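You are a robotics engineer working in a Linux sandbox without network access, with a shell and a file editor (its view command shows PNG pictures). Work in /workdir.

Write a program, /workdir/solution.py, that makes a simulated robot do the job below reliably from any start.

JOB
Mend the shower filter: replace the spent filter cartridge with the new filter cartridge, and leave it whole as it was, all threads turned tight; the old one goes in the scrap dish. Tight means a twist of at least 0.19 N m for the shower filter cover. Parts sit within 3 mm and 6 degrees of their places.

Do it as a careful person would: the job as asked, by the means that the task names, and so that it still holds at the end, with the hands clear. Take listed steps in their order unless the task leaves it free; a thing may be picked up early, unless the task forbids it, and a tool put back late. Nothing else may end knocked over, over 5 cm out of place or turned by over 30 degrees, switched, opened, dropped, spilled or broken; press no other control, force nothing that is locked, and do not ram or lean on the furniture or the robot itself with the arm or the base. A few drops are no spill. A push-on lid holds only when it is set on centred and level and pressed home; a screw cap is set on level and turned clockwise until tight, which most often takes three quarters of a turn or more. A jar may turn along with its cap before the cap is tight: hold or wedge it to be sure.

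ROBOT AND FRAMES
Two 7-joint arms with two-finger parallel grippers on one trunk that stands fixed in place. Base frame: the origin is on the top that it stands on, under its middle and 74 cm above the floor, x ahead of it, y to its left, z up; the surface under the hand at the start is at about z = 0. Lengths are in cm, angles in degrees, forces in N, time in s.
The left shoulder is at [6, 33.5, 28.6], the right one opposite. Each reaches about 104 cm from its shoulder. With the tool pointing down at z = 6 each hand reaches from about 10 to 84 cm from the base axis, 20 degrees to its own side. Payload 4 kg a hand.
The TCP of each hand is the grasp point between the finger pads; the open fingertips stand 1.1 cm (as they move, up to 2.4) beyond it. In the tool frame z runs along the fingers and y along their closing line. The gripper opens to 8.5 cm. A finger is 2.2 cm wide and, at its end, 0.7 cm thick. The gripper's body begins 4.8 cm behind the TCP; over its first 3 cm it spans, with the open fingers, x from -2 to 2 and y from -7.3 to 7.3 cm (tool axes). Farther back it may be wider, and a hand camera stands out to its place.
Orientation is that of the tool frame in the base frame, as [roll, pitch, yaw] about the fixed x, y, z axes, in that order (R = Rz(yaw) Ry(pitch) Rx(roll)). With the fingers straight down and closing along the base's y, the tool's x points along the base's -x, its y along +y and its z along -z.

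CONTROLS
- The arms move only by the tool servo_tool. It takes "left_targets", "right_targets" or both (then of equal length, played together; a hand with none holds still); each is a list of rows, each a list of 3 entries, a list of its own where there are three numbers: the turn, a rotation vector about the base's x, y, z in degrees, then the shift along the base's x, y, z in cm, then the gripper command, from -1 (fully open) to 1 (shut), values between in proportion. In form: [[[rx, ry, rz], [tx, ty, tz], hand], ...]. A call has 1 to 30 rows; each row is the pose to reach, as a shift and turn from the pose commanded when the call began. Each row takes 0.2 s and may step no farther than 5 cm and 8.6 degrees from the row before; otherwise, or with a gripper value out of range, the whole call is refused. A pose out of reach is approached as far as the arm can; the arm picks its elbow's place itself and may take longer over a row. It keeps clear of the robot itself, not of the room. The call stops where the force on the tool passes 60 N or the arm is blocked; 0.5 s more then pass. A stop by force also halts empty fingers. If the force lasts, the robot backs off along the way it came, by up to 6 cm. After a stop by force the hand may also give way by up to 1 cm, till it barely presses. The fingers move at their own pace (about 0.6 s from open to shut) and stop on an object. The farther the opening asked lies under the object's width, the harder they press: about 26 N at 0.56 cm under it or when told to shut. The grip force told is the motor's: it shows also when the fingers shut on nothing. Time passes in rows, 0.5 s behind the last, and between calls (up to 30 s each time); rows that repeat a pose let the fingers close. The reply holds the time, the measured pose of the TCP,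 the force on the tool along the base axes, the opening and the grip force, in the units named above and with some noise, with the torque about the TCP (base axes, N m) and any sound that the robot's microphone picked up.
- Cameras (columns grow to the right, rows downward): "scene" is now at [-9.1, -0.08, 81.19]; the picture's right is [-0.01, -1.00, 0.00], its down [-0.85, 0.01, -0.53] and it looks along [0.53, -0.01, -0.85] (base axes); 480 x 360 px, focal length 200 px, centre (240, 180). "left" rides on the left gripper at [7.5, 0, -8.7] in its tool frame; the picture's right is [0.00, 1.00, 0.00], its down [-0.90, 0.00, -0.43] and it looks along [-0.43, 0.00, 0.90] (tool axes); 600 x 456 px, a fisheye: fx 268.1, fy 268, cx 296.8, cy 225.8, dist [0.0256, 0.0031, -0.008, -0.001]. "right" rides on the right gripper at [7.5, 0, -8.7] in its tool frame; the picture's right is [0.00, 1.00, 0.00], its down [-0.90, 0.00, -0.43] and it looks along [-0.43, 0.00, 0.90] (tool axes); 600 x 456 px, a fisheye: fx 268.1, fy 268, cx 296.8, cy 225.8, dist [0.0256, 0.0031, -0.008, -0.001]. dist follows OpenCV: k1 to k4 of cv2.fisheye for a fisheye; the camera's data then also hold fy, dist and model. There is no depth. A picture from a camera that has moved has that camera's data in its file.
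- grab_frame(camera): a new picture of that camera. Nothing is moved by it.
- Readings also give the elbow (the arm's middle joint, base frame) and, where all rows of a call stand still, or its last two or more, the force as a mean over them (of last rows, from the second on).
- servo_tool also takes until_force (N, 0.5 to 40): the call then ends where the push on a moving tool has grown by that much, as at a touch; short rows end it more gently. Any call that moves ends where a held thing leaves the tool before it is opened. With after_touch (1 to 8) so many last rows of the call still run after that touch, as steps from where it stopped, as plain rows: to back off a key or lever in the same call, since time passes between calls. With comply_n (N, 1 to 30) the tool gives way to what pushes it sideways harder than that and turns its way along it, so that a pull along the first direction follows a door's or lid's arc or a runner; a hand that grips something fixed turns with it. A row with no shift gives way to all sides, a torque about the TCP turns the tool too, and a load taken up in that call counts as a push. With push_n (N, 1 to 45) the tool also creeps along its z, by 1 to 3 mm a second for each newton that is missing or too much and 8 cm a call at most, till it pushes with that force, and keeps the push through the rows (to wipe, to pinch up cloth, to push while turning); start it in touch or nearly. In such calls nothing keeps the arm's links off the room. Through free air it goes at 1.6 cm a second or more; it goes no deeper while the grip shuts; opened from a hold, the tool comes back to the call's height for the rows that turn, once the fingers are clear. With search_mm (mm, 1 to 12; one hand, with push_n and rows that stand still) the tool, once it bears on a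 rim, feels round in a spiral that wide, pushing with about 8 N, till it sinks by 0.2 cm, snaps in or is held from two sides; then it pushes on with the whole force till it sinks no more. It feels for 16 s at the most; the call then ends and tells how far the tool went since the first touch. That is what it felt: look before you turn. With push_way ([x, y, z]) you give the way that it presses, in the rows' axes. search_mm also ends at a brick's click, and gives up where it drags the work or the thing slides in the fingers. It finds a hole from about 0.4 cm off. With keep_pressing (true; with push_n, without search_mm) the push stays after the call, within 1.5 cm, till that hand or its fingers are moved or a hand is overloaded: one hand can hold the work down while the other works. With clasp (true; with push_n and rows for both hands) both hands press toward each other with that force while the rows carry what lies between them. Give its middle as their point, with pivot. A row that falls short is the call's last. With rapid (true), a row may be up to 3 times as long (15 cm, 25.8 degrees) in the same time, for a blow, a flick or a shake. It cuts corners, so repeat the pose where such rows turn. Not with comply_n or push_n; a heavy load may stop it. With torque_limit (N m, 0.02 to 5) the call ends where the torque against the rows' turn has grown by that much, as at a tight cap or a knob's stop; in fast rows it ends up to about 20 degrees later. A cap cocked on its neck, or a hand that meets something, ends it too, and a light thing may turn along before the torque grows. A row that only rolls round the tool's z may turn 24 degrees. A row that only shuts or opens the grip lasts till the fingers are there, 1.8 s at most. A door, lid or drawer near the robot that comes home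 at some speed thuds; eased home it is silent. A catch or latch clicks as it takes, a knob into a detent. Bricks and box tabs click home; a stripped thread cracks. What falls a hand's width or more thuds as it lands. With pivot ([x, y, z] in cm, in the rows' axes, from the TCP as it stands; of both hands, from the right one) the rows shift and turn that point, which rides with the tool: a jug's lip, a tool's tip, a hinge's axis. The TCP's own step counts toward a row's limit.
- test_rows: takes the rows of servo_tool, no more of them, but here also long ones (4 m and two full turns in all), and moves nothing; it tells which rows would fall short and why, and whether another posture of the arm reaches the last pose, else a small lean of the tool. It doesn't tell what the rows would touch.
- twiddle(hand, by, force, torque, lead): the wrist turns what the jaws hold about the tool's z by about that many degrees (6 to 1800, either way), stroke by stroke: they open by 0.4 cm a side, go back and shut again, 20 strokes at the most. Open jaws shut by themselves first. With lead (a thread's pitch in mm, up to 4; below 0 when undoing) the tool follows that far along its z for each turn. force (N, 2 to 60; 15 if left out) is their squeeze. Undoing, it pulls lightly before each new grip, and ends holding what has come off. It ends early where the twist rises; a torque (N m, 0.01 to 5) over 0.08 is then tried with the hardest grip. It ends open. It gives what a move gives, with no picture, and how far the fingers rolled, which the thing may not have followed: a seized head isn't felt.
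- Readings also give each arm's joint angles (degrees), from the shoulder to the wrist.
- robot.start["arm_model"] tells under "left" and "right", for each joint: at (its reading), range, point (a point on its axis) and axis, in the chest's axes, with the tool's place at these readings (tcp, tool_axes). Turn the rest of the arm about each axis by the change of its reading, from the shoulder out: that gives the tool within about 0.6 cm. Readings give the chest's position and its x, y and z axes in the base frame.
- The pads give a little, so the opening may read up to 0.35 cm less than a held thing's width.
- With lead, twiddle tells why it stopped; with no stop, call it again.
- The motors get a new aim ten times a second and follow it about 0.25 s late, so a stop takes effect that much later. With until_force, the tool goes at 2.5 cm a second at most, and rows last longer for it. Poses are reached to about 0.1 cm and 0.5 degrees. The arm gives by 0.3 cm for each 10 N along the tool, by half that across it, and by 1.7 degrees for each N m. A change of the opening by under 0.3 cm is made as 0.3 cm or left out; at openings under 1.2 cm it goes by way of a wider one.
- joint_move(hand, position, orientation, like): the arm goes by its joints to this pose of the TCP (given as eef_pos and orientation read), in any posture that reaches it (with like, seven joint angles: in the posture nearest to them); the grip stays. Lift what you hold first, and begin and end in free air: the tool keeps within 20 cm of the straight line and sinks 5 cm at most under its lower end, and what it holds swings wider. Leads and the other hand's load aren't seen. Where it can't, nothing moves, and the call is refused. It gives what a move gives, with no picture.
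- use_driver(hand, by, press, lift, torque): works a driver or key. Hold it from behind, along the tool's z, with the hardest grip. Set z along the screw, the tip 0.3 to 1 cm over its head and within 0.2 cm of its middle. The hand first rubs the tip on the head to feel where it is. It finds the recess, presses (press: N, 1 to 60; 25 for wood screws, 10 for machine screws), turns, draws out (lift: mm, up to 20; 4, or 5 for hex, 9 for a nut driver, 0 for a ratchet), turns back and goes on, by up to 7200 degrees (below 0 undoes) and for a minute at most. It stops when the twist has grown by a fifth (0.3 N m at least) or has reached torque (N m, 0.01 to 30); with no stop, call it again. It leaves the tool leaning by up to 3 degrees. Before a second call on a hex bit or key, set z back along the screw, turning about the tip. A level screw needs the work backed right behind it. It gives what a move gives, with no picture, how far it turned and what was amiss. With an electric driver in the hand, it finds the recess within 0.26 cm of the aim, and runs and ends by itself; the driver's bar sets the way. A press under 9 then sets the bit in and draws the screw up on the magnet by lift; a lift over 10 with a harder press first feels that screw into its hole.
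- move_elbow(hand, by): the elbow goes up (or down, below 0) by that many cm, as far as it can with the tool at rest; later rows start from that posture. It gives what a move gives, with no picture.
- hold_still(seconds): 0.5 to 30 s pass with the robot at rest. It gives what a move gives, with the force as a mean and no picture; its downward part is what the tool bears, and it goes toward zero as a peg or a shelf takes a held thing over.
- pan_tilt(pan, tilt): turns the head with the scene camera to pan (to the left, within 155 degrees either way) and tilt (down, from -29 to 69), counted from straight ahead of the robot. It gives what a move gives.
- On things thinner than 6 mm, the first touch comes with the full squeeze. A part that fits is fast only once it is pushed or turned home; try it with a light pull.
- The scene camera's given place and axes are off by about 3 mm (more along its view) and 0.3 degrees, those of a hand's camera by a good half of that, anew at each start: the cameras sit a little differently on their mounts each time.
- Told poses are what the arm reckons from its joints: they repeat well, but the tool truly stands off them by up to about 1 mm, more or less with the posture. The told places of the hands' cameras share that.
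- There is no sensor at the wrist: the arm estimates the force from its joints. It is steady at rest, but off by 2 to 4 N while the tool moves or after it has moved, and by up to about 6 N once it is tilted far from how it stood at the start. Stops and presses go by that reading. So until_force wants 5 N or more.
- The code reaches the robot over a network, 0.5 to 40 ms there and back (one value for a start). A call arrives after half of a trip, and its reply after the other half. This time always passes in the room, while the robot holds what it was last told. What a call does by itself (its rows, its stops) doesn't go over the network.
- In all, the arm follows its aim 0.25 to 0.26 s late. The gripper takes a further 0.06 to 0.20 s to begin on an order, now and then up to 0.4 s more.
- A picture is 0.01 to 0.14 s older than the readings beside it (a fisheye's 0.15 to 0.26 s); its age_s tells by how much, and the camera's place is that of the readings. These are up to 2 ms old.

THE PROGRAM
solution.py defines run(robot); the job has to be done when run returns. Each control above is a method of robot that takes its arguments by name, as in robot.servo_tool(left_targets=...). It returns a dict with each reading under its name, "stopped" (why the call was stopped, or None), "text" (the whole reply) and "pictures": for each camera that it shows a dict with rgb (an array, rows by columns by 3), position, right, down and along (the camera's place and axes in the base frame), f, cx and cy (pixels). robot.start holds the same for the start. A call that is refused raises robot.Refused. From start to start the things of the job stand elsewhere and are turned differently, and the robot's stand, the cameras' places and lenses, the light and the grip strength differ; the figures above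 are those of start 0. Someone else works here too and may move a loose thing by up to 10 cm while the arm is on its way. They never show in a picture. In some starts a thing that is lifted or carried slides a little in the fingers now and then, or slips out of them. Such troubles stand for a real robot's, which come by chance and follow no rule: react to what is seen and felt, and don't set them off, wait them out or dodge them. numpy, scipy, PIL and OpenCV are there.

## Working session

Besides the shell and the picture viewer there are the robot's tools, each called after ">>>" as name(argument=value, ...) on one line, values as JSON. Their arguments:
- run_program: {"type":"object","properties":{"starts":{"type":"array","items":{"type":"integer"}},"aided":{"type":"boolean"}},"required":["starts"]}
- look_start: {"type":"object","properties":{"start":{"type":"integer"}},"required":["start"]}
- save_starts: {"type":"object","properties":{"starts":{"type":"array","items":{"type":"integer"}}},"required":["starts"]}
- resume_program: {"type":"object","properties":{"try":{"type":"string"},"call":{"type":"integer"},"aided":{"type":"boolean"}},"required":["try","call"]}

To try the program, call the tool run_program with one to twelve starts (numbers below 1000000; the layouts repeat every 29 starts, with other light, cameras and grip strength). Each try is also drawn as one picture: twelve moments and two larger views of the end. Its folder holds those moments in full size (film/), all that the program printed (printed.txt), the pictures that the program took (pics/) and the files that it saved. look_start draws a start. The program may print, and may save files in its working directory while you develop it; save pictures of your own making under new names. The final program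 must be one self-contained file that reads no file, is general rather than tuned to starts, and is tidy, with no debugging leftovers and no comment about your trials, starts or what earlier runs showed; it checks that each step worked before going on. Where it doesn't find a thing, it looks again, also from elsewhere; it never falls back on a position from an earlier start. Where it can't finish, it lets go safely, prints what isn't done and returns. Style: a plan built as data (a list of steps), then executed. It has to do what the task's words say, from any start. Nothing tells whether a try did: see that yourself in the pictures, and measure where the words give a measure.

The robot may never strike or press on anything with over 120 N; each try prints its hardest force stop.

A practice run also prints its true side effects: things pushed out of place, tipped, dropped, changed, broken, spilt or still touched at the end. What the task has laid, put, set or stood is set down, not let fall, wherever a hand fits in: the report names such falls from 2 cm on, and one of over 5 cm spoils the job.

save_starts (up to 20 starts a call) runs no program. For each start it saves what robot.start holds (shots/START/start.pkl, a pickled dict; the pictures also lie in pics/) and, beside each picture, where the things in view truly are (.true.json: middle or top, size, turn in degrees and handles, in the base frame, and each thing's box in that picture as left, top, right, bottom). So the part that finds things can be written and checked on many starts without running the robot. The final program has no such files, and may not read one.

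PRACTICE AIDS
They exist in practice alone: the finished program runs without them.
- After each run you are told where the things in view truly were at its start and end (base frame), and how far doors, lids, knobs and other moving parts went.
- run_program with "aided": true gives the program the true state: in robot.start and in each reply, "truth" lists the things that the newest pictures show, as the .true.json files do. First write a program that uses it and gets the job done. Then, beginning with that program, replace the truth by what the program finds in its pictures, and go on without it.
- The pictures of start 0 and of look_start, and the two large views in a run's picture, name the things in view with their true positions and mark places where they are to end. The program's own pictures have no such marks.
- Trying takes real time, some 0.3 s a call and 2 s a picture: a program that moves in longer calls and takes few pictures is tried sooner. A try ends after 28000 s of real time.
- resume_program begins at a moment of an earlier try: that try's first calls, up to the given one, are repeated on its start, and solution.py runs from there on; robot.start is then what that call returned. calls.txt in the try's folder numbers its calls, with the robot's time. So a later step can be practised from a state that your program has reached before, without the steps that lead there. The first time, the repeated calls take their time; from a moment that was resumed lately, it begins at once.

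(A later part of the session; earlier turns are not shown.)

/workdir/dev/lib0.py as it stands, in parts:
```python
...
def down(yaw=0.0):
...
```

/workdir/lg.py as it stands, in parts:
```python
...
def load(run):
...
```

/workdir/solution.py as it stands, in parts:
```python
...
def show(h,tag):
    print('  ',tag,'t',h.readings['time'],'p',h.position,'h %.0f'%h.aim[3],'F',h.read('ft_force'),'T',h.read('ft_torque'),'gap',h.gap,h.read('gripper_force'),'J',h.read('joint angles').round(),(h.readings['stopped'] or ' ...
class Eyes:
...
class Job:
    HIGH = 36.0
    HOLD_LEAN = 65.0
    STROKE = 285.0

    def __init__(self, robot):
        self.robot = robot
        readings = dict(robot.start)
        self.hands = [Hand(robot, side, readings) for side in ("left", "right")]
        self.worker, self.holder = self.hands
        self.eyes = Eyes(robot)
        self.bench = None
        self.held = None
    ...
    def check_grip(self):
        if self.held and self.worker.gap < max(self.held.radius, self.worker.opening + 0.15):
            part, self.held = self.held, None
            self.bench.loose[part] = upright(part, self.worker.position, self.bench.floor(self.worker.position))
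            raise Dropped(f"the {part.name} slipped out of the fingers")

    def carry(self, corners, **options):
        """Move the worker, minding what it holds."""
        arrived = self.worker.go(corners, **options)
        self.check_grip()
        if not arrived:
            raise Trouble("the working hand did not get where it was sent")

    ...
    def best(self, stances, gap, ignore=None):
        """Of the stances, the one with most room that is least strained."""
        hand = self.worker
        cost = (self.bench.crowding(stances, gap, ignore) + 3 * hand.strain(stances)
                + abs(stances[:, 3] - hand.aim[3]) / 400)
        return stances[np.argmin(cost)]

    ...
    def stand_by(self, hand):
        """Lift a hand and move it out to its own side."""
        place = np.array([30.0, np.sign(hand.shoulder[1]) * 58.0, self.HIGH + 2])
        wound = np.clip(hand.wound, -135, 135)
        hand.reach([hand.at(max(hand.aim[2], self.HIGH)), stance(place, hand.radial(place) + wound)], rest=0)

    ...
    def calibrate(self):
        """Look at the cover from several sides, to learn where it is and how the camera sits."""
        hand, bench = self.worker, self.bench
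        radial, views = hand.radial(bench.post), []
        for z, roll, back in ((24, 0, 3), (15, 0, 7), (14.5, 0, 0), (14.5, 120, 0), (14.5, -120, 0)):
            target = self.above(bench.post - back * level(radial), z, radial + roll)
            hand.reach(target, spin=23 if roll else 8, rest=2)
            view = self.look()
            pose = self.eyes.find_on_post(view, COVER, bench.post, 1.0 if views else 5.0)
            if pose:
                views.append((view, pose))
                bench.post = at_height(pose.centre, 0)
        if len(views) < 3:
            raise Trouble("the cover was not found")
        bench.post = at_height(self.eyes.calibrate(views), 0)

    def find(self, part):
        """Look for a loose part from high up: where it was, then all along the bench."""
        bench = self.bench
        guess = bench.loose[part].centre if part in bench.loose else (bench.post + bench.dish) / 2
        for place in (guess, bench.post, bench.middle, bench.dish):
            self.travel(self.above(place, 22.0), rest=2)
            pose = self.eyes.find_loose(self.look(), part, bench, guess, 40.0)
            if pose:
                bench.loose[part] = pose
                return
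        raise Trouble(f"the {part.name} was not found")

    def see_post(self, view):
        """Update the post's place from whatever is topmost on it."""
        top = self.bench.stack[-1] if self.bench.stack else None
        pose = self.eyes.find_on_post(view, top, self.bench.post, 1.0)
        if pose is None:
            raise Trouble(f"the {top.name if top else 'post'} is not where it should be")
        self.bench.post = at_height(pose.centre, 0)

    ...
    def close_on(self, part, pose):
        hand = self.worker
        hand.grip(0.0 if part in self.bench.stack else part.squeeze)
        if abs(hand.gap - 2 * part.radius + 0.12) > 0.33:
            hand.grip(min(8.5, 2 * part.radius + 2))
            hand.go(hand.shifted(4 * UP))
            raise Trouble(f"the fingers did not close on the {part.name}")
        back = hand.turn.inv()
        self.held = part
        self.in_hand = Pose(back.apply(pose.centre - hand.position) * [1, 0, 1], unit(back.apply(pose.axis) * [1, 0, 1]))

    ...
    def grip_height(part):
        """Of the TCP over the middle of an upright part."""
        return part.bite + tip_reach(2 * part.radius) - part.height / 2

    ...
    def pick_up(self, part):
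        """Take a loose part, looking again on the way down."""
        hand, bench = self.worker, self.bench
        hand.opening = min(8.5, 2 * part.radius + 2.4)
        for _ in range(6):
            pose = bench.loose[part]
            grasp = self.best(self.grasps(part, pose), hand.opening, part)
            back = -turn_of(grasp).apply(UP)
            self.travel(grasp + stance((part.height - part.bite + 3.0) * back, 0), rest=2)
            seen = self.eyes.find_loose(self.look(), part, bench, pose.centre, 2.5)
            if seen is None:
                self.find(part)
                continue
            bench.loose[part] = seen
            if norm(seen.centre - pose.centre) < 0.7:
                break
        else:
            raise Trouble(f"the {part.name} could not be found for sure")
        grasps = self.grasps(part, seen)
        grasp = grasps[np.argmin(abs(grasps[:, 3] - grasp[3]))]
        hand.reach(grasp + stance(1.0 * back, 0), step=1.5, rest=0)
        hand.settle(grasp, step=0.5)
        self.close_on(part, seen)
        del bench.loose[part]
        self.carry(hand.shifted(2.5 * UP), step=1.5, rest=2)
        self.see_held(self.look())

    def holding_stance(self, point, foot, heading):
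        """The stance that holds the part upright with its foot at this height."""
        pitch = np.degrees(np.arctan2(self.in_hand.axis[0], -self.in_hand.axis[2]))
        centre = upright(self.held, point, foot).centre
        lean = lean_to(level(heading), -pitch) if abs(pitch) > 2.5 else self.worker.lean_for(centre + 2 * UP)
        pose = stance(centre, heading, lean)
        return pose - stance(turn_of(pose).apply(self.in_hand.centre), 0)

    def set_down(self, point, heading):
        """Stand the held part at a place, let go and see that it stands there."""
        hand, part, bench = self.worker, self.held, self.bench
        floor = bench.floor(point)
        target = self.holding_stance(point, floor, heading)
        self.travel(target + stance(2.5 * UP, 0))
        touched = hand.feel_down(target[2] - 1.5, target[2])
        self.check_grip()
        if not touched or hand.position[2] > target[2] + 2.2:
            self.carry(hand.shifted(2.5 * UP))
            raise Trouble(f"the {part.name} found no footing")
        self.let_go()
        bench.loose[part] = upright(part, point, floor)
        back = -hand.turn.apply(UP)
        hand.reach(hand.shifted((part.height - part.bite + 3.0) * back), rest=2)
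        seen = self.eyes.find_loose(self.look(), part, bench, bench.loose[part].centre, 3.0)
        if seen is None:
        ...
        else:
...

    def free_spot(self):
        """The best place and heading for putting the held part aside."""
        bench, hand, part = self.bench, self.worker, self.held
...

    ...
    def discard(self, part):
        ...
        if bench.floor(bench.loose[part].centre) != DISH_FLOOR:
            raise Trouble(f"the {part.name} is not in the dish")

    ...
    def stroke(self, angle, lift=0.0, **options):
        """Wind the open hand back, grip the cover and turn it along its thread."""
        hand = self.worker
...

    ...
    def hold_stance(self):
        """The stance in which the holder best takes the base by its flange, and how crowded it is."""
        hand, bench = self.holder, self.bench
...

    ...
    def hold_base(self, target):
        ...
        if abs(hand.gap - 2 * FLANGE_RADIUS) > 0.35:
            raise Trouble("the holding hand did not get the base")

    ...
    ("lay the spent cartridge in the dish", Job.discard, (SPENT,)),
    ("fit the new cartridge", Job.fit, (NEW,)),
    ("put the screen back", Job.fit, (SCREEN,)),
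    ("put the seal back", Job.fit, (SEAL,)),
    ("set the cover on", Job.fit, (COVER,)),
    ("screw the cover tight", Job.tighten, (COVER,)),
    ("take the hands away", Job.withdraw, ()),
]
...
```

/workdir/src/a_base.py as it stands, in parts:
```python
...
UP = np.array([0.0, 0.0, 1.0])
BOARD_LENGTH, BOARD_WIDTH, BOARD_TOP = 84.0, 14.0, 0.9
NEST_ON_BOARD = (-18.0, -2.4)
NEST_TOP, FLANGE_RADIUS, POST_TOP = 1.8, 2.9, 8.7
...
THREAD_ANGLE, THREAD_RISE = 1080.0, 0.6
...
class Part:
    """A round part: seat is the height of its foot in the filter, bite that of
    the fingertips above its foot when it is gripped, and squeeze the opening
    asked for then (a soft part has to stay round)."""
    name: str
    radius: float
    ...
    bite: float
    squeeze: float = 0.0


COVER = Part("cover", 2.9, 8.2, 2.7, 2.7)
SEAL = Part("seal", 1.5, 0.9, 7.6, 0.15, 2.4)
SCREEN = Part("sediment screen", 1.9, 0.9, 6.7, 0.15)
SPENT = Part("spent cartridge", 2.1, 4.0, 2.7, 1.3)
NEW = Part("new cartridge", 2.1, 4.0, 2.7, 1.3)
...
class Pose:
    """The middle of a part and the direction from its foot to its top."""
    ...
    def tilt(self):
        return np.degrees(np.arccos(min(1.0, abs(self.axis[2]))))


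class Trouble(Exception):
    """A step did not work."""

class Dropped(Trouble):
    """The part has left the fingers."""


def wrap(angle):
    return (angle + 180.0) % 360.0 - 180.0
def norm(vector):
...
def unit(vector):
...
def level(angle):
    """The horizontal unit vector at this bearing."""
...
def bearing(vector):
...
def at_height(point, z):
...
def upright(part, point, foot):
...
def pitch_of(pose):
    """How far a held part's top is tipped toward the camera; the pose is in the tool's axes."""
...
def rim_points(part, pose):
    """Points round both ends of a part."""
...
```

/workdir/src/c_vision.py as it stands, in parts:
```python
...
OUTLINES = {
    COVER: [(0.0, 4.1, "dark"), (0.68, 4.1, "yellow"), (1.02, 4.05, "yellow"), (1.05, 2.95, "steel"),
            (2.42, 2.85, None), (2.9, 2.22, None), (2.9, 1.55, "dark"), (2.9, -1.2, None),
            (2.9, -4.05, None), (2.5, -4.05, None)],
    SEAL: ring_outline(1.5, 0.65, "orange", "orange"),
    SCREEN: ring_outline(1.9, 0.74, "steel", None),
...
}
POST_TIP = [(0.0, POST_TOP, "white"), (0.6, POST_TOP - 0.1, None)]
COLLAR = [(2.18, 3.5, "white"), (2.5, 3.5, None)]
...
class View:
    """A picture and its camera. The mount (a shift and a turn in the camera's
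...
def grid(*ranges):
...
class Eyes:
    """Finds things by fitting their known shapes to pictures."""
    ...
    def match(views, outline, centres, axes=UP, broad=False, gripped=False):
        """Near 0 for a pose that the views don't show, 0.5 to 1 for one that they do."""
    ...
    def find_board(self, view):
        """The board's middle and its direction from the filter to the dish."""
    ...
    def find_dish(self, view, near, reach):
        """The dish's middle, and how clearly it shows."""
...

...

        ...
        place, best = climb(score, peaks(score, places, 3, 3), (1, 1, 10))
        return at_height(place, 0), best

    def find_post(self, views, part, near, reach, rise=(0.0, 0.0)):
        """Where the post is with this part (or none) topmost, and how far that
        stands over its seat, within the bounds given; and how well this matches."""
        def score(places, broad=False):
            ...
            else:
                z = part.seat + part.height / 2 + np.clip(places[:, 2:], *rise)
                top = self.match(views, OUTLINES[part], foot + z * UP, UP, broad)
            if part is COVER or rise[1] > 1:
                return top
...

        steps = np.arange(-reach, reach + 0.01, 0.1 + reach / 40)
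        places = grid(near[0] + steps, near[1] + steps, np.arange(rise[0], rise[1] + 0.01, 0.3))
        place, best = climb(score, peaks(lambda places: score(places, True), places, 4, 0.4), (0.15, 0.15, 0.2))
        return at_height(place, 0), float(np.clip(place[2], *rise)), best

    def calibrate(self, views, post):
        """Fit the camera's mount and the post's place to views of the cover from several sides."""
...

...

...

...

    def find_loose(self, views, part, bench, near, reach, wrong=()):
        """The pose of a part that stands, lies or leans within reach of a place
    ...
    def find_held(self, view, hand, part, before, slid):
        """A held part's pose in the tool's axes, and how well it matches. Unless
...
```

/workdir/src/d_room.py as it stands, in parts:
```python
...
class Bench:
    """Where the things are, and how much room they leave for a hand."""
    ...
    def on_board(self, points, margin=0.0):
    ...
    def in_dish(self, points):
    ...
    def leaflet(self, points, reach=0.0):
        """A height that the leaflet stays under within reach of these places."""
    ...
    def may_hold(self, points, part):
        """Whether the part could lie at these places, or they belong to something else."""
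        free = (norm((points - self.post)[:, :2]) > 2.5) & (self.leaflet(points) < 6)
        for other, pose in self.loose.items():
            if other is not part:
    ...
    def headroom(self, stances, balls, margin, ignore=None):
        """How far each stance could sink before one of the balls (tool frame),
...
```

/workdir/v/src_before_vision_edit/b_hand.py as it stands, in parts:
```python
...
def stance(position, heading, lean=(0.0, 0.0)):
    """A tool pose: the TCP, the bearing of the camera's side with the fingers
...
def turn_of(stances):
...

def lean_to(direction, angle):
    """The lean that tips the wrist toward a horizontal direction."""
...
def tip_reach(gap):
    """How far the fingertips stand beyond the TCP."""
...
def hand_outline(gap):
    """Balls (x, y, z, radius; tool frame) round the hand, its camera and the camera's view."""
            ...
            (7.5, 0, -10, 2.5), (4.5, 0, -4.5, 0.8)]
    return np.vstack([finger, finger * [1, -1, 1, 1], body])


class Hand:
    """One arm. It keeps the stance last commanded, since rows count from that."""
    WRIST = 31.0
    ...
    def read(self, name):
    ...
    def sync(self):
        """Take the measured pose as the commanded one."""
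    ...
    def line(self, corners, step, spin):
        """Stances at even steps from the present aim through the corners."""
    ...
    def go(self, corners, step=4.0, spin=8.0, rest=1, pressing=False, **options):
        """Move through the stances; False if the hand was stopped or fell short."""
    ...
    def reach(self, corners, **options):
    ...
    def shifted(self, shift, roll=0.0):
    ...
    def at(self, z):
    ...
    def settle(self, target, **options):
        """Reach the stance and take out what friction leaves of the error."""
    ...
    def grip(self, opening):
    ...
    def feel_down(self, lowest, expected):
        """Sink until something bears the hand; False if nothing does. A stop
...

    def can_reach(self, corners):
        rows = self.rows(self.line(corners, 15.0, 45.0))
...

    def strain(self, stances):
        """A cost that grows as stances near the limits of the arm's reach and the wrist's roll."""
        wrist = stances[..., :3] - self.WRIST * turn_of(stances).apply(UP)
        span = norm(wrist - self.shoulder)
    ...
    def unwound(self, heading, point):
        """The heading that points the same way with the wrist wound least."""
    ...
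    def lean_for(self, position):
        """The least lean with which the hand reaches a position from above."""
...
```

```bash
cd /workdir && python3 - <<'EOF'
s=open('src/a_base.py').read()
s=s.replace('''    """A round part: seat is the height of its foot in the filter, bite that of
    the fingertips above its foot when it is gripped, and squeeze the opening
    asked for then (a soft part has to stay round)."""''','''    """A round part: seat is the height of its foot in the filter, bite that of
    the fingertips above its foot when it is gripped, and squeeze the opening
    asked for then (a soft part has to stay round). A snug one has to be pushed
    down the post."""''')
s=s.replace('''    squeeze: float = 0.0
''','''    snug: bool = False
    squeeze: float = 0.0
''')
s=s.replace('7.6, 0.15, 2.4)','7.6, 0.15, True, 2.4)').replace('2.7, 1.3)','2.7, 1.3, True)')
s=s.replace('''

class Dropped(Trouble):
    """The part has left the fingers."""
''','')
s=s.replace('''        return np.degrees(np.arccos(min(1.0, abs(self.axis[2]))))''','''        return np.degrees(np.arccos(np.clip(self.axis[2], -1, 1)))''')
open('src/a_base.py','w').write(s)

s=open('src/b_hand.py').read()
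i=s.index('    def can_reach'); j=s.index('    def strain')
s=s[:i]+'''    def push_down(self, lowest, force):
        """Press on down to a height, with about this force at the most, and ease off again."""
        for _ in range(30):
            push = self.read("ft_force")[2]
            if self.position[2] < lowest + 0.1 or push > force or self.position[2] - self.aim[2] > 2.5:
                break
            sink = 0.7 if push < 20 and self.aim[2] > lowest + 0.2 else 0.3
            self.go(self.shifted(-sink * UP), step=0.35, rest=0, pressing=True)
        reached = self.position[2]
        self.go(self.at(reached), rest=0, pressing=True)
        return reached

'''+s[j:]
open('src/b_hand.py','w').write(s)

s=open('src/c_vision.py').read()
s=s.replace('''POST_TIP = [''','''# A loose part counts as seen from this match on, or DOUBT less where it is expected.
CERTAINTY = {COVER: 0.48, SEAL: 0.5, SCREEN: 0.58, SPENT: 0.56, NEW: 0.58}
DOUBT = 0.12
POST_TIP = [''')
s=s.replace('''        """Where the post is with this part (or none) topmost, and how far that
        stands over its seat, within the bounds given; and how well this matches."""''','''        """Where the post is with this part (or none) topmost, at most rise over
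        its seat, and how well that matches."""''')
s=s.replace('near, reach, rise=(0.0, 0.0)):','near, reach, rise=0.0):').replace('np.clip(places[:, 2:], *rise)','np.clip(places[:, 2:], 0, rise)').replace('rise[1] > 1','rise > 1')
s=s.replace('np.arange(rise[0], rise[1] + 0.01, 0.3)','np.arange(0, rise + 0.01, 0.3)').replace('return at_height(place, 0), float(np.clip(place[2], *rise)), best','return at_height(place, 0), best')
s=s.replace('''    def calibrate(self''','''    def base_shows(self, view, post, cartridge):
        """Whether the base and its cartridge stand in the nest, under a lifted cover."""
        return (self.match([view], COLLAR, post[None])
                + self.match([view], OUTLINES[cartridge], upright(cartridge, post, cartridge.seat).centre[None]))[0] > 0.15

    def calibrate(self''')
open('src/c_vision.py','w').write(s)

s=open('src/d_room.py').read()
s=s.replace('''        free = (norm((points - self.post)[:, :2]) > 2.5) & (self.leaflet(points) < 6)
''','''        free = self.on_board(points, 28.0) & (self.leaflet(points) < 6) & (norm((points - self.post)[:, :2]) > 2.5)
''')
open('src/d_room.py','w').write(s)
EOF
cat > src/e_job.py <<'EOF'


# ---------------------------------------------------------------- the job

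class Job:
    """The actions of the plan. Each one returns at once if its work is done,
    so that a step can be begun again after any trouble."""
    HIGH = 36.0
    HOLD_LEAN = 65.0
    STROKE = 285.0

    def __init__(self, robot):
        self.robot = robot
        readings = dict(robot.start)
        self.hands = [Hand(robot, side, readings) for side in ("left", "right")]
        self.worker, self.holder = self.hands
        self.eyes = Eyes(robot)
        self.bench = None
        self.held = None        # the part in the worker's fingers
        self.in_hand = None     # its pose in the tool's axes
        self.mark = None        # where the camera saw it in a good grip; None in a poor one
        self.missing = None     # a part that has to be found again
        self.wrong = []         # places where something else looked like the part sought

    # ---- moving about

    def outline(self):
        """Balls round the worker and what it holds."""
        if not self.held:
            return hand_outline(max(self.worker.gap, self.worker.opening))
        points = rim_points(self.held, self.in_hand)
        return np.vstack([hand_outline(self.worker.gap), np.c_[points, np.full(len(points), 0.5)]])

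    def move(self, corners, **options):
        """Move the worker, minding what it holds; False if it fell short."""
        arrived = self.worker.go(corners, **options)
        self.check_grip()
        return arrived

    def carry(self, corners, **options):
        if not self.move(corners, **options):
            raise Trouble("the working hand did not get where it was sent")

    def route(self, target):
        """The worker's way to a stance, no higher than the things on the way demand."""
        hand = self.worker
        path = np.vstack([hand.aim, hand.line(target, 1.5, 10.0)])
        needed = path[:, 2] - self.bench.headroom(path, self.outline(), 2.0) + 1.8
        needed = np.maximum(needed, min(hand.aim[2], target[2]) if self.held else path[:, 2])
        path[:, 2] = np.minimum(np.maximum.accumulate(needed), np.maximum.accumulate(needed[::-1])[::-1])
        return np.vstack([path, target])

    def travel(self, target, rest=2):
        self.carry(self.route(target), step=2.5 if self.held else 4.0, rest=rest)

    def best(self, stances, gap, ignore=None):
        """Of the stances, the one with most room that is least strained."""
        hand = self.worker
        cost = (self.bench.crowding(stances, gap, ignore) + 3 * hand.strain(stances)
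                + abs(stances[:, 3] - hand.aim[3]) / 400 - norm(stances[:, 4:]) / 100)
        return stances[np.argmin(cost)]

    def headings(self, point):
        return self.worker.unwound(self.bench.direction + np.arange(0, 360, 15.0), point)

    def above(self, point, z, heading=None):
        hand, position = self.worker, at_height(point, z)
        if heading is None:
            heading = hand.aim[3] + hand.radial(position) - hand.radial(hand.aim[:3])
            heading = np.clip(heading, hand.radial(position) - 135, hand.radial(position) + 135)
        return stance(position, heading, hand.lean_for(position))

    def stand_by(self, hand):
        """Lift a hand and move it out to its own side."""
        place = np.array([30.0, np.sign(hand.shoulder[1]) * 58.0, self.HIGH + 2])
        wound = np.clip(hand.wound, -135, 135)
        hand.reach([hand.at(max(hand.aim[2], self.HIGH)), stance(place, hand.radial(place) + wound)], rest=0)

    def raise_elbow(self, hand):
        hand.readings.update(self.robot.move_elbow(hand=hand.side, by=20))

    def withdraw(self, _):
        if self.held:
            self.set_down(*self.free_spot())
        if self.bench:
            self.carry(self.worker.at(max(self.worker.aim[2], 26.0)))

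    # ---- finding things

    def look(self):
        return self.eyes.look(self.worker.side)

    def look_at(self, point, z, sideways=None):
        """A view of a place from above; if a bearing is given, the picture's long side lies along it."""
        hand = self.worker
        outward = (point - hand.shoulder) * [1, 1, 0]
        point = point - outward + unit(outward) * np.clip(norm(outward), 26, 78)
        headings = self.headings(point) if sideways is None else hand.unwound(sideways + np.array([-90, 90]), point)
        stances = np.array([self.above(point - 6 * level(heading), z, heading) for heading in headings])
        lift = np.maximum(0, 1.8 - self.bench.headroom(stances, self.outline(), 2.0))
        stances[:, 2] += lift
        cost = lift + 3 * hand.strain(stances) + norm(stances[:, 4:]) / 5 + abs(headings - hand.aim[3]) / 60
        self.move(self.route(stances[np.argmin(cost)]), step=2.5 if self.held else 4.0, rest=2)
        return self.look()

    def find_bench(self, _):
        """Find the board and the dish from the head, and choose the hand that works."""
        for hand in self.hands:
            self.stand_by(hand)
        for pan in (0, 20, -20):
            self.robot.pan_tilt(pan=pan, tilt=58)
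            found = self.eyes.find_board(self.eyes.look("scene"))
            if found:
                break
        else:
            raise Trouble("the work board was not found")
        bench = self.bench = Bench(*found, [hand.shoulder for hand in self.hands])

        def awkwardness(hand):
            post, dish = (norm((point - hand.shoulder)[:2]) for point in (bench.post, bench.dish))
            return 3 * max(0, 33 - post) + 3 * max(0, post - 62) + max(0, 26 - dish) + max(0, dish - 66) + post / 50

        self.worker, self.holder = sorted(self.hands, key=awkwardness)

    def find_filter(self, part):
        """Look at the cover from several sides, to learn where it is and how the camera sits."""
        hand, bench = self.worker, self.bench
        hand.opening = 8.5
        hand.reach(stance(hand.aim[:3], hand.radial(hand.aim[:3])), spin=23, rest=0)
        self.raise_elbow(hand)
        hand.reach(self.above(bench.post, self.HIGH), rest=0)
        radial, views = hand.radial(bench.post), []
        for z, roll, back in ((24, 0, 3), (15, 0, 7), (14.5, 0, 0), (14.5, 120, 0), (14.5, -120, 0)):
            hand.reach(self.above(bench.post - back * level(radial), z, radial + roll), spin=23 if roll else 8, rest=2)
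            view = self.look()
            post, score = self.eyes.find_post([view], part, bench.post, 1.0 if views else 6.0)
            if score > 0.38:
                views.append(view)
                bench.post = post
        if len(views) < 3:
            raise Trouble("the filter was not found")
        bench.post = self.eyes.calibrate(views, bench.post)
        bench.middle = bench.middle + bench.post - bench.place(*NEST_ON_BOARD)

    def sight(self, part, views, reach):
        """Update a loose part's pose; False if the views don't show it near where it was."""
        pose, score = self.eyes.find_loose(views, part, self.bench, self.bench.loose[part].centre, reach)
        if score > CERTAINTY[part] - DOUBT:
            self.bench.loose[part] = pose
        return score > CERTAINTY[part] - DOUBT

    def refresh(self, view):
        """Follow the things in view that somebody has moved."""
        bench = self.bench
        self.see_dish(view, bench.dish)
        for part, known in bench.loose.items():
            pose, score = self.eyes.find_loose([view], part, bench, known.centre, 11.5, self.wrong)
            if score > CERTAINTY[part] + 0.03 and norm(pose.centre - known.centre) > 1.5:
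                bench.loose[part] = pose

    def search(self, part):
        """Look for a loose part all over the bench, checking each likely place from nearer by."""
        bench = self.bench
        last = bench.loose[part].centre if part in bench.loose else (bench.post + bench.dish) / 2
        places = sorted((bench.place(u, v) for u in (-32, 0, 32) for v in (0, -20)), key=lambda place: norm(place - last))
        best, best_pose = CERTAINTY[part] - DOUBT, None
        for place, turn in [(last, 0), (last, 90)] + [(place, 0) for place in places]:
            far = self.look_at(place, 26.0, bench.direction + turn)
            self.see_dish(far, bench.dish)
            for _ in range(2):
                pose, score = self.eyes.find_loose([far], part, bench, place, 45.0, self.wrong)
                if score < CERTAINTY[part] - DOUBT:
                    break
                seen, score = self.eyes.find_loose([self.look_at(pose.centre, 15.0), far], part, bench, pose.centre, 3.0)
                if score > CERTAINTY[part]:
                    bench.loose[part] = seen
                    return
                if score > best:
                    best, best_pose = score, seen
                self.wrong.append(pose.centre)
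        self.wrong = []
        if best_pose is None:
            raise Trouble(f"the {part.name} was not found")
        bench.loose[part] = best_pose

    def find(self, part):
        """A view from above that shows a loose part, where it was or elsewhere."""
        for _ in range(3):
            view = self.look_at(self.bench.loose[part].centre, 15.0)
            self.refresh(view)
            if self.sight(part, [view], 2.0):
                return view
            self.search(part)
        raise Trouble(f"the {part.name} could not be found for sure")

    def see_dish(self, view, near):
        dish, clearness = self.eyes.find_dish(view, near, 12.0)
        if clearness > 0.55:
            self.bench.dish = dish
        return clearness > 0.55

    def see_post(self, view):
        """Update the post's place from whatever is topmost on it."""
        bench = self.bench
        top = bench.stack[-1] if bench.stack else None
        post, score = self.eyes.find_post([view], top, bench.post, 1.0)
        if score < 0.4:
            raise Trouble(f"the {top.name if top else 'post'} is not where it should be")
        bench.post = post

    def recover(self):
        """Find a part that went astray: it may have fallen onto the post."""
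        part, hand, bench = self.missing, self.worker, self.bench
        if part is None:
            return
        self.move(hand.at(max(hand.aim[2], 17.0)), rest=0)
        if norm((bench.loose[part].centre - bench.post)[:2]) < 8:
            self.travel(self.above(bench.post, 17.0))
            views, top = [self.look()], bench.stack[-1] if bench.stack else None
            with_it = self.eyes.find_post(views, part, bench.post, 0.3, POST_TOP - part.seat)[1]
            if with_it > max(0.3, self.eyes.find_post(views, top, bench.post, 0.3)[1] - 0.1):
                del bench.loose[part]
                bench.stack.append(part)
                self.missing = None
                if part is not COVER:
                    self.press_home(part)
                return
        self.search(part)
        self.missing = None

    # ---- what the worker holds

    def lose(self, part, near, message):
        """Note that a part has to be looked for, and give the attempt up."""
        if part in self.bench.stack:
            self.bench.stack.remove(part)
        self.bench.loose[part] = upright(part, near, self.bench.floor(near))
        self.missing = part
        raise Trouble(f"the {part.name} {message}")

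    def check_grip(self):
        part, hand = self.held, self.worker
        if part and (hand.gap < part.radius or hand.read("gripper_force") < 3):
            self.let_go()
            self.lose(part, hand.position, "slipped out of the fingers")

    def see_held(self, view):
        self.in_hand, _ = self.eyes.find_held(view, self.worker, self.held, self.in_hand, True)

    def seen_offset(self, view):
        return self.eyes.find_held(view, self.worker, self.held, self.in_hand, False)[0].centre[0]

    def sits_well(self, view):
        """Whether the held part is still in the good grip in which it was taken."""
        if self.mark is None or abs(self.seen_offset(view) - self.mark) > 0.15:
            self.mark = None
            self.see_held(view)
        return self.mark is not None

    def close_on(self, part, pose):
        hand = self.worker
        hand.grip(0.0 if part in self.bench.stack else part.squeeze)
        if abs(hand.gap - 2 * part.radius + 0.12) > 0.36:
            hand.grip(min(8.5, 2 * part.radius + 2))
            hand.go(hand.shifted(-4 * hand.turn.apply(UP)))
            raise Trouble(f"the fingers did not close on the {part.name}")
        back = hand.turn.inv()
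        self.held, self.mark = part, None
        self.in_hand = Pose(back.apply(pose.centre - hand.position) * [1, 0, 1], unit(back.apply(pose.axis) * [1, 0, 1]))

    def let_go(self):
        self.worker.grip(min(8.5, 2 * self.held.radius + 1.5))
        self.held = None

    # ---- taking and leaving loose parts

    @staticmethod
    def grip_height(part):
        """Of the TCP over the middle of an upright part."""
        return part.bite + tip_reach(2 * part.radius) - part.height / 2

    def grasps(self, part, pose):
        """Stances in which the fingers can take a part by its round side. For
        one that lies, the hand leans toward its top, so that it can stand it up."""
        hand, toward = self.worker, unit(pose.axis * [1, 1, 0])
        if pose.tilt < 35:
            lean = lean_to(toward, pose.tilt) if pose.tilt > 3 else hand.lean_for(pose.centre + 2 * UP)
            position = pose.centre + self.grip_height(part) * pose.axis
            return np.array([stance(position, heading, lean) for heading in self.headings(position)])
        ways = [toward, -toward] if part is not COVER and pose.tilt > 80 else [toward]
        grasps = np.array([stance(pose.centre, hand.unwound(bearing(way), pose.centre), lean_to(way, lean))
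                           for way in ways for lean in (30, 15)])
        grasps[:, :3] -= (tip_reach(2 * part.radius) - min(1.1, part.radius - 1)) * turn_of(grasps).apply(UP)
        return grasps

    def grasp(self, part):
        """Take a loose part, looking at it again on the way down."""
        hand, bench = self.worker, self.bench
        hand.opening = min(8.5, 2 * part.radius + 2.4)
        overview = self.find(part)
        planned = self.best(self.grasps(part, bench.loose[part]), hand.opening, part)
        clear = part.height - part.bite + 3.0
        self.travel(backed(planned, clear))
        seen = self.sight(part, [self.look(), overview], 1.5)
        pose = bench.loose[part]
        grasp = min(self.grasps(part, pose), key=lambda grasp: norm(grasp[3:] - planned[3:]))
        if not seen or norm(grasp[:3] - planned[:3]) > 1.5 or norm(grasp[3:] - planned[3:]) > 25:
            raise Trouble(f"the {part.name} is not as it was seen before")
        hand.reach(backed(grasp, clear), rest=0)
        if hand.go(grasp, step=0.5, until_force=12):
            hand.settle(grasp)
        elif norm(hand.position - grasp[:3]) > 0.6:
            hand.go(backed(hand.aim, clear))
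            raise Trouble(f"the fingers met something at the {part.name}")
        self.close_on(part, pose)
        del bench.loose[part]
        self.wrong = []
        view = self.look()
        if pose.tilt > 3:
            self.see_held(view)
        if abs(pitch_of(self.in_hand)) < 6:
            self.mark = self.seen_offset(view)
        self.carry(hand.shifted(2.5 * UP), step=1.5, rest=2)
        self.sits_well(self.look())

    def pick_up(self, part):
        """Get a part into a good grip, standing it up or setting it down first if need be."""
        if part in self.bench.stack:
            return
        for _ in range(4):
            if self.held is not part:
                self.grasp(part)
            if self.mark is not None:
                return
            self.set_down(*self.free_spot())
        raise Trouble(f"the {part.name} does not sit well in the fingers")

    def holding_stance(self, point, foot, heading):
        """The stance that holds the part upright with its foot at this height."""
        pitch, centre = pitch_of(self.in_hand), upright(self.held, point, foot).centre
        lean = lean_to(level(heading), -pitch) if abs(pitch) > 2.5 else self.worker.lean_for(centre + 2 * UP)
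        pose = stance(centre, heading, lean)
        return pose - stance(turn_of(pose).apply(self.in_hand.centre), 0)

    def set_down(self, point, heading):
        """Stand the held part at a place, let go and see that it is there."""
        hand, part, bench = self.worker, self.held, self.bench
        floor = bench.floor(point)
        target = self.holding_stance(point, floor, heading)
        self.travel(target + stance(3.0 * UP, 0), rest=1)
        touched = hand.feel_down(target[2] - 2.0, target[2])
        self.check_grip()
        if not touched:
            raise Trouble(f"the {part.name} found no footing")
        self.let_go()
        bench.loose[part] = upright(part, point, floor)
        hand.go(backed(hand.aim, part.height - part.bite + 3.0), rest=2)
        if not self.sight(part, [self.look()], 3.0):
            self.lose(part, point, "did not stay where it was put")

    def free_spot(self):
        """The best place and heading for putting the held part aside."""
        bench, hand, part = self.bench, self.worker, self.held
        spots = np.array([bench.place(u, v) for u, v in grid(np.arange(-38, 38.1, 1.5), np.arange(-3.6, 3.7, 1.8))])
        wanted = [(bench.post, 11.5, 2), (bench.dish, 11.5, 2), (np.zeros(3), 20, 3), (self.holder.shoulder, 22, 3)]
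        wanted += [(pose.centre, 12 if COVER in (part, other) else 8, 1) for other, pose in bench.loose.items()]
        cost = norm(spots - hand.aim[:3]) / 15
        for point, distance, weight in wanted:
            cost += weight * np.maximum(0, distance - norm((spots - point)[:, :2])) ** 1.5
        span = norm((spots - hand.shoulder)[:, :2])
        cost += 3 * np.maximum(0, 28.5 - span) + 3 * np.maximum(0, span - 68)
        if SPENT in bench.stack and part.height > 2:
            side = level(self.hold_stance()[0][3] + 180)
            along = np.clip((spots - bench.post) @ side, 0, 2.4 * part.height)
            cost += 3 * np.maximum(0, 12 - norm((spots - bench.post - along[:, None] * side)[:, :2]))
        choices = []
        for index in np.argsort(cost)[:40]:
            headings = self.headings(spots[index])
            stances = np.array([self.holding_stance(spots[index], BOARD_TOP, heading) for heading in headings])
            room = (bench.crowding(stances, min(8.5, 2 * part.radius + 2.4)) + 3 * hand.strain(stances)
                    + abs(headings - hand.aim[3]) / 400)
            choices.append((cost[index] + room.min(), index, headings[np.argmin(room)]))
        _, index, heading = min(choices)
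        return spots[index], heading

    def put_aside(self, part):
        """Leave a part standing clear of the filter."""
        bench = self.bench
        for _ in range(3):
            if self.held is not part:
                if bench.loose[part].tilt < 20 and norm((bench.loose[part].centre - bench.post)[:2]) > 9:
                    return
                self.grasp(part)
            self.set_down(*self.free_spot())
        if bench.loose[part].tilt > 20:
            raise Trouble(f"the {part.name} does not stand")

    def discard(self, part):
        """Stand a part in the dish, unless it is seen to be there."""
        bench = self.bench
        if self.held is not part:
            view = self.find(part)
            if self.see_dish(view, bench.loose[part].centre) and bench.in_dish(bench.loose[part].centre):
                return
        if self.held is not part or abs(pitch_of(self.in_hand)) > 20:
            self.pick_up(part)
        if not any(self.see_dish(self.look_at(bench.dish, z, turn), bench.dish)
                   for z, turn in ((10.0, None), (20.0, bench.direction), (24.0, bench.direction + 90))):
            raise Trouble("the dish was not found")
        stances = np.array([self.holding_stance(bench.dish, 4.0, heading) for heading in self.headings(bench.dish)])
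        self.set_down(bench.dish, self.best(stances, 6.0)[3])
        if not bench.in_dish(bench.loose[part].centre):
            raise Trouble(f"the {part.name} is not in the dish")

    # ---- the cover's thread

    def straddle(self, part):
        """See that the cover is on the filter, and bring the open fingers down round it."""
        hand, bench = self.worker, self.bench
        hand.opening = 8.5
        self.travel(self.above(bench.post, 15.0))
        if self.eyes.find_post([self.look()], part, bench.post, 0.3, THREAD_RISE)[1] < 0.3:
            self.lose(part, bench.post, "is not on the filter")
        hand.settle(stance(upright(part, bench.post, part.seat).centre + self.grip_height(part) * UP, hand.aim[3]), step=1.5)

    def stroke(self, angle, lift=0.0):
        """Wind the open hand back, grip the cover and turn it along its thread."""
        hand = self.worker
        hand.reach(stance(hand.aim[:3], hand.radial(hand.aim[:3]) - angle / 2), spin=23, rest=0)
        hand.grip(0.0)
        hand.go(hand.shifted((angle * THREAD_RISE / THREAD_ANGLE + lift) * UP, angle), spin=23, rest=0, pressing=True)

    def unscrew(self, part):
        hand, bench = self.worker, self.bench
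        if part not in bench.stack:
            return
        self.straddle(part)
        for _ in range(int(THREAD_ANGLE // self.STROKE)):
            self.stroke(self.STROKE)
            hand.grip(7.0)
        self.stroke(self.STROKE, 0.3)
        z = hand.position[2]
        self.close_on(part, Pose(hand.position - self.grip_height(part) * UP, UP))
        if not self.eyes.base_shows(self.lift_off(), bench.post, bench.stack[0]):
            hand.feel_down(z - 1.5, z)
            self.let_go()
            bench.stack.append(part)
            raise Trouble("the cover did not come off the base")

    def lift_off(self):
        """Lift the held part clear of the post; gives a view of it."""
        self.bench.stack.remove(self.held)
        foot = self.worker.aim[2] - self.in_hand.centre[2] - self.held.height / 2
        self.carry(self.worker.shifted((POST_TOP + 2.2 - foot) * UP), step=1.5, rest=2)
        view = self.look()
        self.see_held(view)
        return view

    def tighten(self, part):
        """Turn the cover down its thread until it resists, and feel that it is home."""
        hand = self.worker
        self.straddle(part)
        hand.reach(hand.shifted(THREAD_RISE * UP), rest=0)
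        for angle in [self.STROKE] * 4 + [90.0] * 6:
            self.stroke(-angle)
            loaded = hand.read("ft_torque")[2]
            hand.grip(7.0)
            tight = loaded - hand.read("ft_torque")[2] > 0.33
            if tight:
                break
        hand.grip(8.5)
        hand.reach(hand.at(15.0), rest=0)
        hand.grip(0.0)
        top = part.seat + part.height + tip_reach(0.0)
        hand.feel_down(top - 0.6, top)
        home = abs(hand.position[2] - top) < 0.25
        hand.reach(hand.at(16.0), rest=0)
        if not home:
            self.unscrew(part)
        if not (tight and home):
            raise Trouble("the cover did not come tight on its seat")

    # ---- pulling parts off the post

    def hold_stance(self):
        """The stance in which the holder best takes the base by its flange, and how crowded it is."""
        hand, bench = self.holder, self.bench
        own = np.sign(hand.shoulder[1])
        angles = own * np.arange(45, 136, 5.0)
        stances = np.array([stance(at_height(bench.post + 0.7 * level(angle), 3.9),
                                   hand.unwound(angle + 180, bench.post + 29 * level(angle)),
                                   lean_to(level(angle), self.HOLD_LEAN)) for angle in angles])
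        wrist = backed(stances, hand.WRIST)[:, :3]
        span = norm(wrist - hand.shoulder)
        crowding = sum(bench.crowding(backed(stances, far), 8.0, balls=PALM_AND_WRIST) for far in (0, 6))
        cost = (np.minimum(crowding, 6) + np.maximum(0, 29 - span) + np.maximum(0, span - 63)
                + np.maximum(0, 26 - norm(wrist[:, :2])) + abs(angles - own * 80) / 40
                + np.maximum(0, abs(stances[:, 3] - hand.radial(wrist)) - 165) / 10)
        return stances[np.argmin(cost)], crowding[np.argmin(cost)]

    def make_room(self, part):
        """Look where the holder has to be, and move any loose part that stands there."""
        bench = self.bench
        if part not in bench.stack:
            return
        if self.held:
            self.set_down(*self.free_spot())
        heading = self.hold_stance()[0][3]
        self.refresh(self.look_at(bench.post - 6 * level(heading), 18.0, heading))
        for _ in range(2):
            hold, crowding = self.hold_stance()
            distance = {other: norm((pose.centre - bench.post + 8 * level(hold[3]))[:2]) - other.height
                        for other, pose in bench.loose.items()}
            if crowding < 3 or min(distance.values()) > 10:
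                return
            self.grasp(min(distance, key=distance.get))
            self.set_down(*self.free_spot())

    def hold_base(self, target):
        """Grip the base and bear down on it; gives the hand's height with the base in its nest."""
        hand, near = self.holder, backed(target, 8.0)
        hand.opening = 8.0
        hand.reach(np.r_[near[:2], self.HIGH, near[3:]], rest=0)
        self.raise_elbow(hand)
        hand.reach(near, rest=0)
        hand.settle(target, step=1.5)
        hand.grip(0.0)
        if abs(hand.gap - 2 * FLANGE_RADIUS) > 0.35:
            raise Trouble("the holding hand did not get the base")
        rest_height = hand.position[2]
        hand.go(hand.shifted(-0.9 * UP), step=0.3, pressing=True)
        return rest_height

    def release_base(self):
        hand = self.holder
        hand.sync()
        hand.grip(8.0)
        hand.go(backed(hand.aim, 8.0), rest=0)
        self.stand_by(hand)

    def pull(self, distance, rest_height):
        """Draw the gripped part upward while the holder keeps the base down."""
        steps = int(np.ceil(distance / 0.8))
        for _ in range(steps):
            self.carry(self.worker.shifted(distance / steps * UP), step=0.4, rest=0, pressing=True)
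            lifted = self.holder.position[2] - rest_height
            if lifted > 0.15:
                self.holder.go(self.holder.at(max(self.holder.aim[2] - lifted - 0.2, rest_height - 2.2)), pressing=True)

    def pull_off(self, part):
        hand, bench = self.worker, self.bench
        if part not in bench.stack:
            return
        hold, _ = self.hold_stance()
        hand.opening = 2 * part.radius + 1.8
        self.travel(self.above(bench.post, 20.0, hand.unwound(hold[3], bench.post)), rest=0)
        try:
            rest_height = self.hold_base(hold)
            hand.reach(hand.at(13.5), rest=2)
            self.see_post(self.look())
            pose = upright(part, bench.post, part.seat)
            z = pose.centre[2] + self.grip_height(part)
            hand.settle(stance(at_height(bench.post, max(z, self.ABOVE_HOLDER)), hand.aim[3]), step=1.0)
            self.close_on(part, pose)
            if z < self.ABOVE_HOLDER:
                self.pull(2.0, rest_height)
                self.let_go()
                pose.centre[2] = hand.position[2] - self.in_hand.centre[2]
                hand.reach(hand.at(pose.centre[2] + self.grip_height(part)), step=1.0)
                self.close_on(part, pose)
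            self.pull(POST_TOP + 0.8 - (pose.centre[2] - part.height / 2), rest_height)
            self.lift_off()
        finally:
            if self.held in bench.stack:
                self.let_go()
            self.release_base()

    # ---- putting parts on the post

    def aim_at_post(self, part):
        """Bring the held part over the post, having seen both; gives the hand's heading."""
        bench = self.bench
        stances = np.array([self.holding_stance(bench.post, part.seat, heading) for heading in self.headings(bench.post)])
        stances[:, 2] = np.maximum(stances[:, 2], 12.0)
        heading = self.best(stances, 7.0)[3]
        self.travel(self.holding_stance(bench.post - 5 * level(heading), POST_TOP + 2.3, heading))
        view = self.look()
        if not self.sits_well(view):
            raise Trouble(f"the {part.name} slid in the fingers")
        self.see_post(view)
        return heading

    def put_on(self, part):
        """Lower the held part over the post. Where it lands on the tip, it is tried a little to each side."""
        hand, bench = self.worker, self.bench
        if part in bench.stack:
            return
        heading = self.aim_at_post(part)
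        foot = part.seat + THREAD_RISE * (part is COVER)
        seated = self.holding_stance(bench.post, foot, heading)[2]
        allowed = POST_TOP - 0.12 - foot if part.snug else 0.4
        for offset in [np.zeros(3), *(0.18 * level(heading + np.array([0, 180, 90, 270]))), np.zeros(3)]:
            self.carry(self.holding_stance(bench.post + offset, POST_TOP + 1.5, heading), step=2, rest=2)
            if not self.sits_well(self.look()):
                raise Trouble(f"the {part.name} slid in the fingers")
            hand.settle(self.holding_stance(bench.post + offset, POST_TOP + 0.6, heading), step=1.0)
            hand.feel_down(seated - 0.3, seated)
            self.check_grip()
            if hand.position[2] < seated + allowed:
                break
        else:
            if not part.snug:
                self.mark = None
                self.carry(self.holding_stance(bench.post, POST_TOP + 2.0, heading), step=2)
                raise Trouble(f"the {part.name} did not go over the post")
        if part.snug:
            hand.push_down(seated, 35)
        elif part is COVER:
            hand.go(hand.shifted(-0.03 * UP, -20), rest=0, pressing=True)
        self.let_go()
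        bench.stack.append(part)
        hand.reach(hand.at(15.0), rest=0)

    def press_home(self, part):
        """Press a part down with the fingertips on both sides of the post, and feel that it is on its seat."""
        hand, bench = self.worker, self.bench
        hand.opening = 2.0
        home = part.seat + part.height + tip_reach(2.0)
        start = home + POST_TOP - part.seat + 0.6
        self.travel(self.above(bench.post, max(start, 15.0)), rest=0)
        hand.settle(stance(at_height(bench.post, start), hand.aim[3]))
        hand.feel_down(home - 0.5, home)
        reached = hand.push_down(home - 0.5, 20)
        if reached > home + 0.15:
            reached = hand.push_down(home, 48)
        hand.reach(hand.at(max(reached + 2, 13.5)), rest=2)
        if abs(reached - home) > 0.25:
            self.lose(part, bench.post, "is not on its seat")
        self.see_post(self.look())


# ---------------------------------------------------------------- the plan

PULL_OFF = (Job.make_room, Job.pull_off)
FIT = (Job.pick_up, Job.put_on)

PLAN = [
    ("find the filter and the dish", COVER, (Job.find_bench, Job.find_filter)),
    ("find the new cartridge", NEW, (Job.search,)),
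    ("unscrew the cover and put it aside", COVER, (Job.unscrew, Job.put_aside)),
    ("pull the seal off and put it aside", SEAL, (*PULL_OFF, Job.put_aside)),
    ("take the screen off and put it aside", SCREEN, (*PULL_OFF, Job.put_aside)),
    ("pull the spent cartridge off and put it in the dish", SPENT, (*PULL_OFF, Job.discard)),
    ("fit the new cartridge", NEW, (*FIT, Job.press_home)),
    ("put the screen back", SCREEN, (*FIT, Job.press_home)),
    ("put the seal back", SEAL, (*FIT, Job.press_home)),
    ("screw the cover on tight", COVER, (*FIT, Job.tighten)),
    ("see that the spent cartridge is in the dish", SPENT, (Job.discard,)),
]
RETREAT = ("take the hands away", None, (Job.withdraw,))
ATTEMPTS = 7


def execute(job, step):
    """Carry a step out, beginning it again after each trouble; False if it could not be done."""
    text, part, actions = step
    for _ in range(ATTEMPTS):
        try:
            job.recover()
            for action in actions:
                action(job, part)
            return True
        except (Trouble, job.robot.Refused) as trouble:
            print(f"{text}: {trouble}")
    return False


def run(robot):
    job = Job(robot)
    for index, step in enumerate(PLAN):
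        if not execute(job, step):
            print("Not done: " + "; ".join(text for text, _, _ in PLAN[index:]))
            break
    else:
        print("The filter has its new cartridge and is tight; the spent one is in the dish.")
    job.missing = None
    execute(job, RETREAT)
EOF
python3 - <<'EOF'
s=open('/workdir/src/e_job.py').read()
s=s.replace("    HOLD_LEAN = 65.0\n","    HOLD_LEAN = 65.0\n    ABOVE_HOLDER = 7.6\n")
open('/workdir/src/e_job.py','w').write(s)
s=open('/workdir/src/b_hand.py').read()
s=s.replace('''def lean_to(direction''','''def backed(stances, distance):
    """The stances drawn back along the tool's axis."""
    shift = -distance * turn_of(stances).apply(UP)
    return stances + np.concatenate([shift, 0 * shift], -1)


def lean_to(direction''')
s=s.replace('''    return np.vstack([finger, finger * [1, -1, 1, 1], body])
''','''    return np.vstack([finger, finger * [1, -1, 1, 1], body])


PALM_AND_WRIST = np.r_[4, 5, 10:17]
''')
s=s.replace("wrist = stances[..., :3] - self.WRIST * turn_of(stances).apply(UP)","wrist = backed(stances, self.WRIST)[..., :3]")
open('/workdir/src/b_hand.py','w').write(s)
EOF
cat > dev/spy.py <<'EOF'


# ---- development harness
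import pickle, sys, functools
np.set_printoptions(suppress=True, precision=2)
NAMES={COVER:'shower filter cover',SEAL:'filter seal',SCREEN:'steel sediment screen',SPENT:'spent filter cartridge',NEW:'new filter cartridge'}
LOG=[]; T={}; JOB=[]; OUT=open('trace.txt','w')
def say(*a): print(*a,file=OUT,flush=True)
def now(): return JOB[0].worker.readings['time']
def look(s,camera):
    rep=s.robot.grab_frame(camera=camera); j=JOB[0]; h=j.worker
    P=dict(rep['pictures'][camera]); v=View(dict(P),np.zeros(6) if camera=='scene' else s.mount); v.n=len(LOG)
    P['rgb']=cv2.imencode('.png',P['rgb'])[1].tobytes(); f=sys._getframe(1)
    while f.f_code.co_name in('look','look_at','<genexpr>','w'): f=f.f_back
    P.update(side=camera,tag=f.f_code.co_name,step=j.step,truth=rep.get('truth',[]),tcp=h.position,rpy=h.read('orientation'),gap=h.gap,time=now(),held=j.held.name if j.held else None,stack=[p.name for p in j.bench.stack] if j.bench else [],mount=s.mount.copy())
    LOG.append(P)
    for t in P['truth']:
        o=T.get(t['name'])
        if o and 'centre' in t and norm(np.subtract(t['centre'],o['centre']))>0.45 and t['name'] not in (NAMES.get(j.held),NAMES.get(j.last)): say('   MOVED',t['name'],o['centre'],t['centre'],t['tilt'])
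        T[t['name']]=t
    if j.held: j.last=j.held
    return v
Eyes.look=look
def spy(cls,name,text):
    f=getattr(cls,name)
    @functools.wraps(f)
    def w(s,*a,**k):
        r=f(s,*a,**k); t=text(s,r,*a,**k)
        if t: say('   %5.1f #%d %s<%s'%(now(),len(LOG)-1,name,sys._getframe(1).f_code.co_name),t)
        return r
    setattr(cls,name,w)
def tr(n): return T.get(n,{})
def err(p,n): return 'err %s tilt %s'%(p-tr(n)['centre'],tr(n)['tilt']) if n in T else ''
spy(Eyes,'find_board',lambda s,r,v:'%s %s'%(r,err(r[0],'shower filter work board') if r else ''))
spy(Eyes,'find_dish',lambda s,r,v,near,reach:'%s %.2f %s'%(r[0][:2],r[1],err(r[0],'scrap dish')) if r[1]>0.3 else '')
spy(Eyes,'find_post',lambda s,r,v,p,*a:'' if sys._getframe(3).f_code.co_name=='calibrate' or sys._getframe(2).f_code.co_name=='calibrate' else '%s %s %.2f %s'%(p and p.name,r[0][:2],r[1],err(r[0],'shower filter base')))
spy(Eyes,'calibrate',lambda s,r,*a:'%s mount %s %s'%(r,s.mount,err(r,'shower filter base')))
spy(Eyes,'base_shows',lambda s,r,v,post,c:'%s %.2f %.2f'%(r,s.match([v],COLLAR,post[None])[0],s.match([v],OUTLINES[c],upright(c,post,c.seat).centre[None])[0]))
spy(Eyes,'find_loose',lambda s,r,v,p,*a:r[0] and (r[1]>0.4 or a[2]!=11.5) and '%s n%d %s tilt %.0f dir %.0f s %.2f %s'%(p.name,len(v),r[0].centre,r[0].tilt,bearing(r[0].axis),r[1],err(r[0].centre,NAMES[p])))
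spy(Eyes,'find_held',lambda s,r,v,h,p,b,slid:'%s %s %s pitch %.0f s %.2f was %s true %s'%(p.name,'free' if slid else 'x',r[0].centre,pitch_of(r[0]),r[1],b.centre,(h.turn.inv().apply(tr(NAMES[p])['centre']-h.position),tr(NAMES[p])['tilt']) if NAMES[p] in T else ''))
spy(Hand,'feel_down',lambda s,r,low,exp:'%s over %.2f'%(r,s.position[2]-exp))
spy(Hand,'push_down',lambda s,r,low,f:'over %.2f'%(r-low))
def go_text(s,r,*a,**k):
    t=s.readings['text']; extra=[l for l in t.split('\n') if l and not l.startswith(('left','right','chest','head','time','stopped'))]
    if (not r and 'until_force' not in k) or extra: return '%s ok %s p %s F %s J %s %s %s'%(s.side,r,s.position,s.read('ft_force'),s.read('joint angles').round(),(s.readings['stopped'] or '')[:110],extra)
spy(Hand,'go',go_text)
spy(Job,'stroke',lambda s,r,a,*k:'%.0f T %.2f grip %.0f gap %.2f'%(a,s.worker.read('ft_torque')[2],s.worker.read('gripper_force'),s.worker.gap))
spy(Job,'close_on',lambda s,r,p,pose:'%s gap %.2f force %.0f at %s'%(p.name,s.worker.gap,s.worker.read('gripper_force'),s.worker.aim))
spy(Job,'free_spot',lambda s,r:'%s %.0f'%(r[0][:2],r[1]))
spy(Job,'hold_base',lambda s,r,t:'%s J %s'%(t,s.holder.read('joint angles').round()))
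_init=Job.__init__
def init(s,robot): _init(s,robot); JOB.append(s); s.last=None; s.step=''
Job.__init__=init
_execute=execute
def execute(job,step):
    job.step=step[0]; say('==',step[0],now()); return _execute(job,step)
_print=print
def print(*a,**k):
    _print(*a,**k)
    if not k: say('!!',now(),*a)
def dump(): pickle.dump(LOG,open('log.pkl','wb'))
_run=run
def run(robot):
    try: _run(robot)
    finally: dump()
EOF
cat > build.sh <<'EOF'
#!/bin/bash
# final | spy | test FILE
cd /workdir
S="src/a_base.py src/b_hand.py src/c_vision.py src/d_room.py src/e_job.py"
if [ "$1" = final ]; then cat $S > solution.py; fi
if [ "$1" = spy ]; then cat $S dev/spy.py > solution.py; fi
if [ "$1" = test ]; then cat $S dev/spy.py $2 > solution.py; fi
python3 -m py_compile solution.py && wc -l solution.py
EOF
./build.sh spy; python3 -m pyflakes solution.py 2>&1 | head; grep -n "pan_tilt\|head pan" -r runs/0*/calls.txt | head -3; grep -h "head pan" start0/*.txt 2>/dev/null; python3 -c "
import pickle,glob
print([pickle.load(open(f,'rb'))['head pan, tilt'] for f in sorted(glob.glob('shots/*/start.pkl'))[:14]])"
```

```text
1461 solution.py
python3.13: No module named pyflakes
[[-0.7, 57.9], [7.3, 50.3], [-8.3, 68.8], [17.0, 64.7], [8.3, 54.1], [-14.8, 64.7], [-2.8, 47.9], [-0.8, 65.4], [13.5, 65.2], [-5.5, 55.6], [2.1, 58.3], [11.3, 64.7], [27.0, 67.4], [-2.4, 55.3]]
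```

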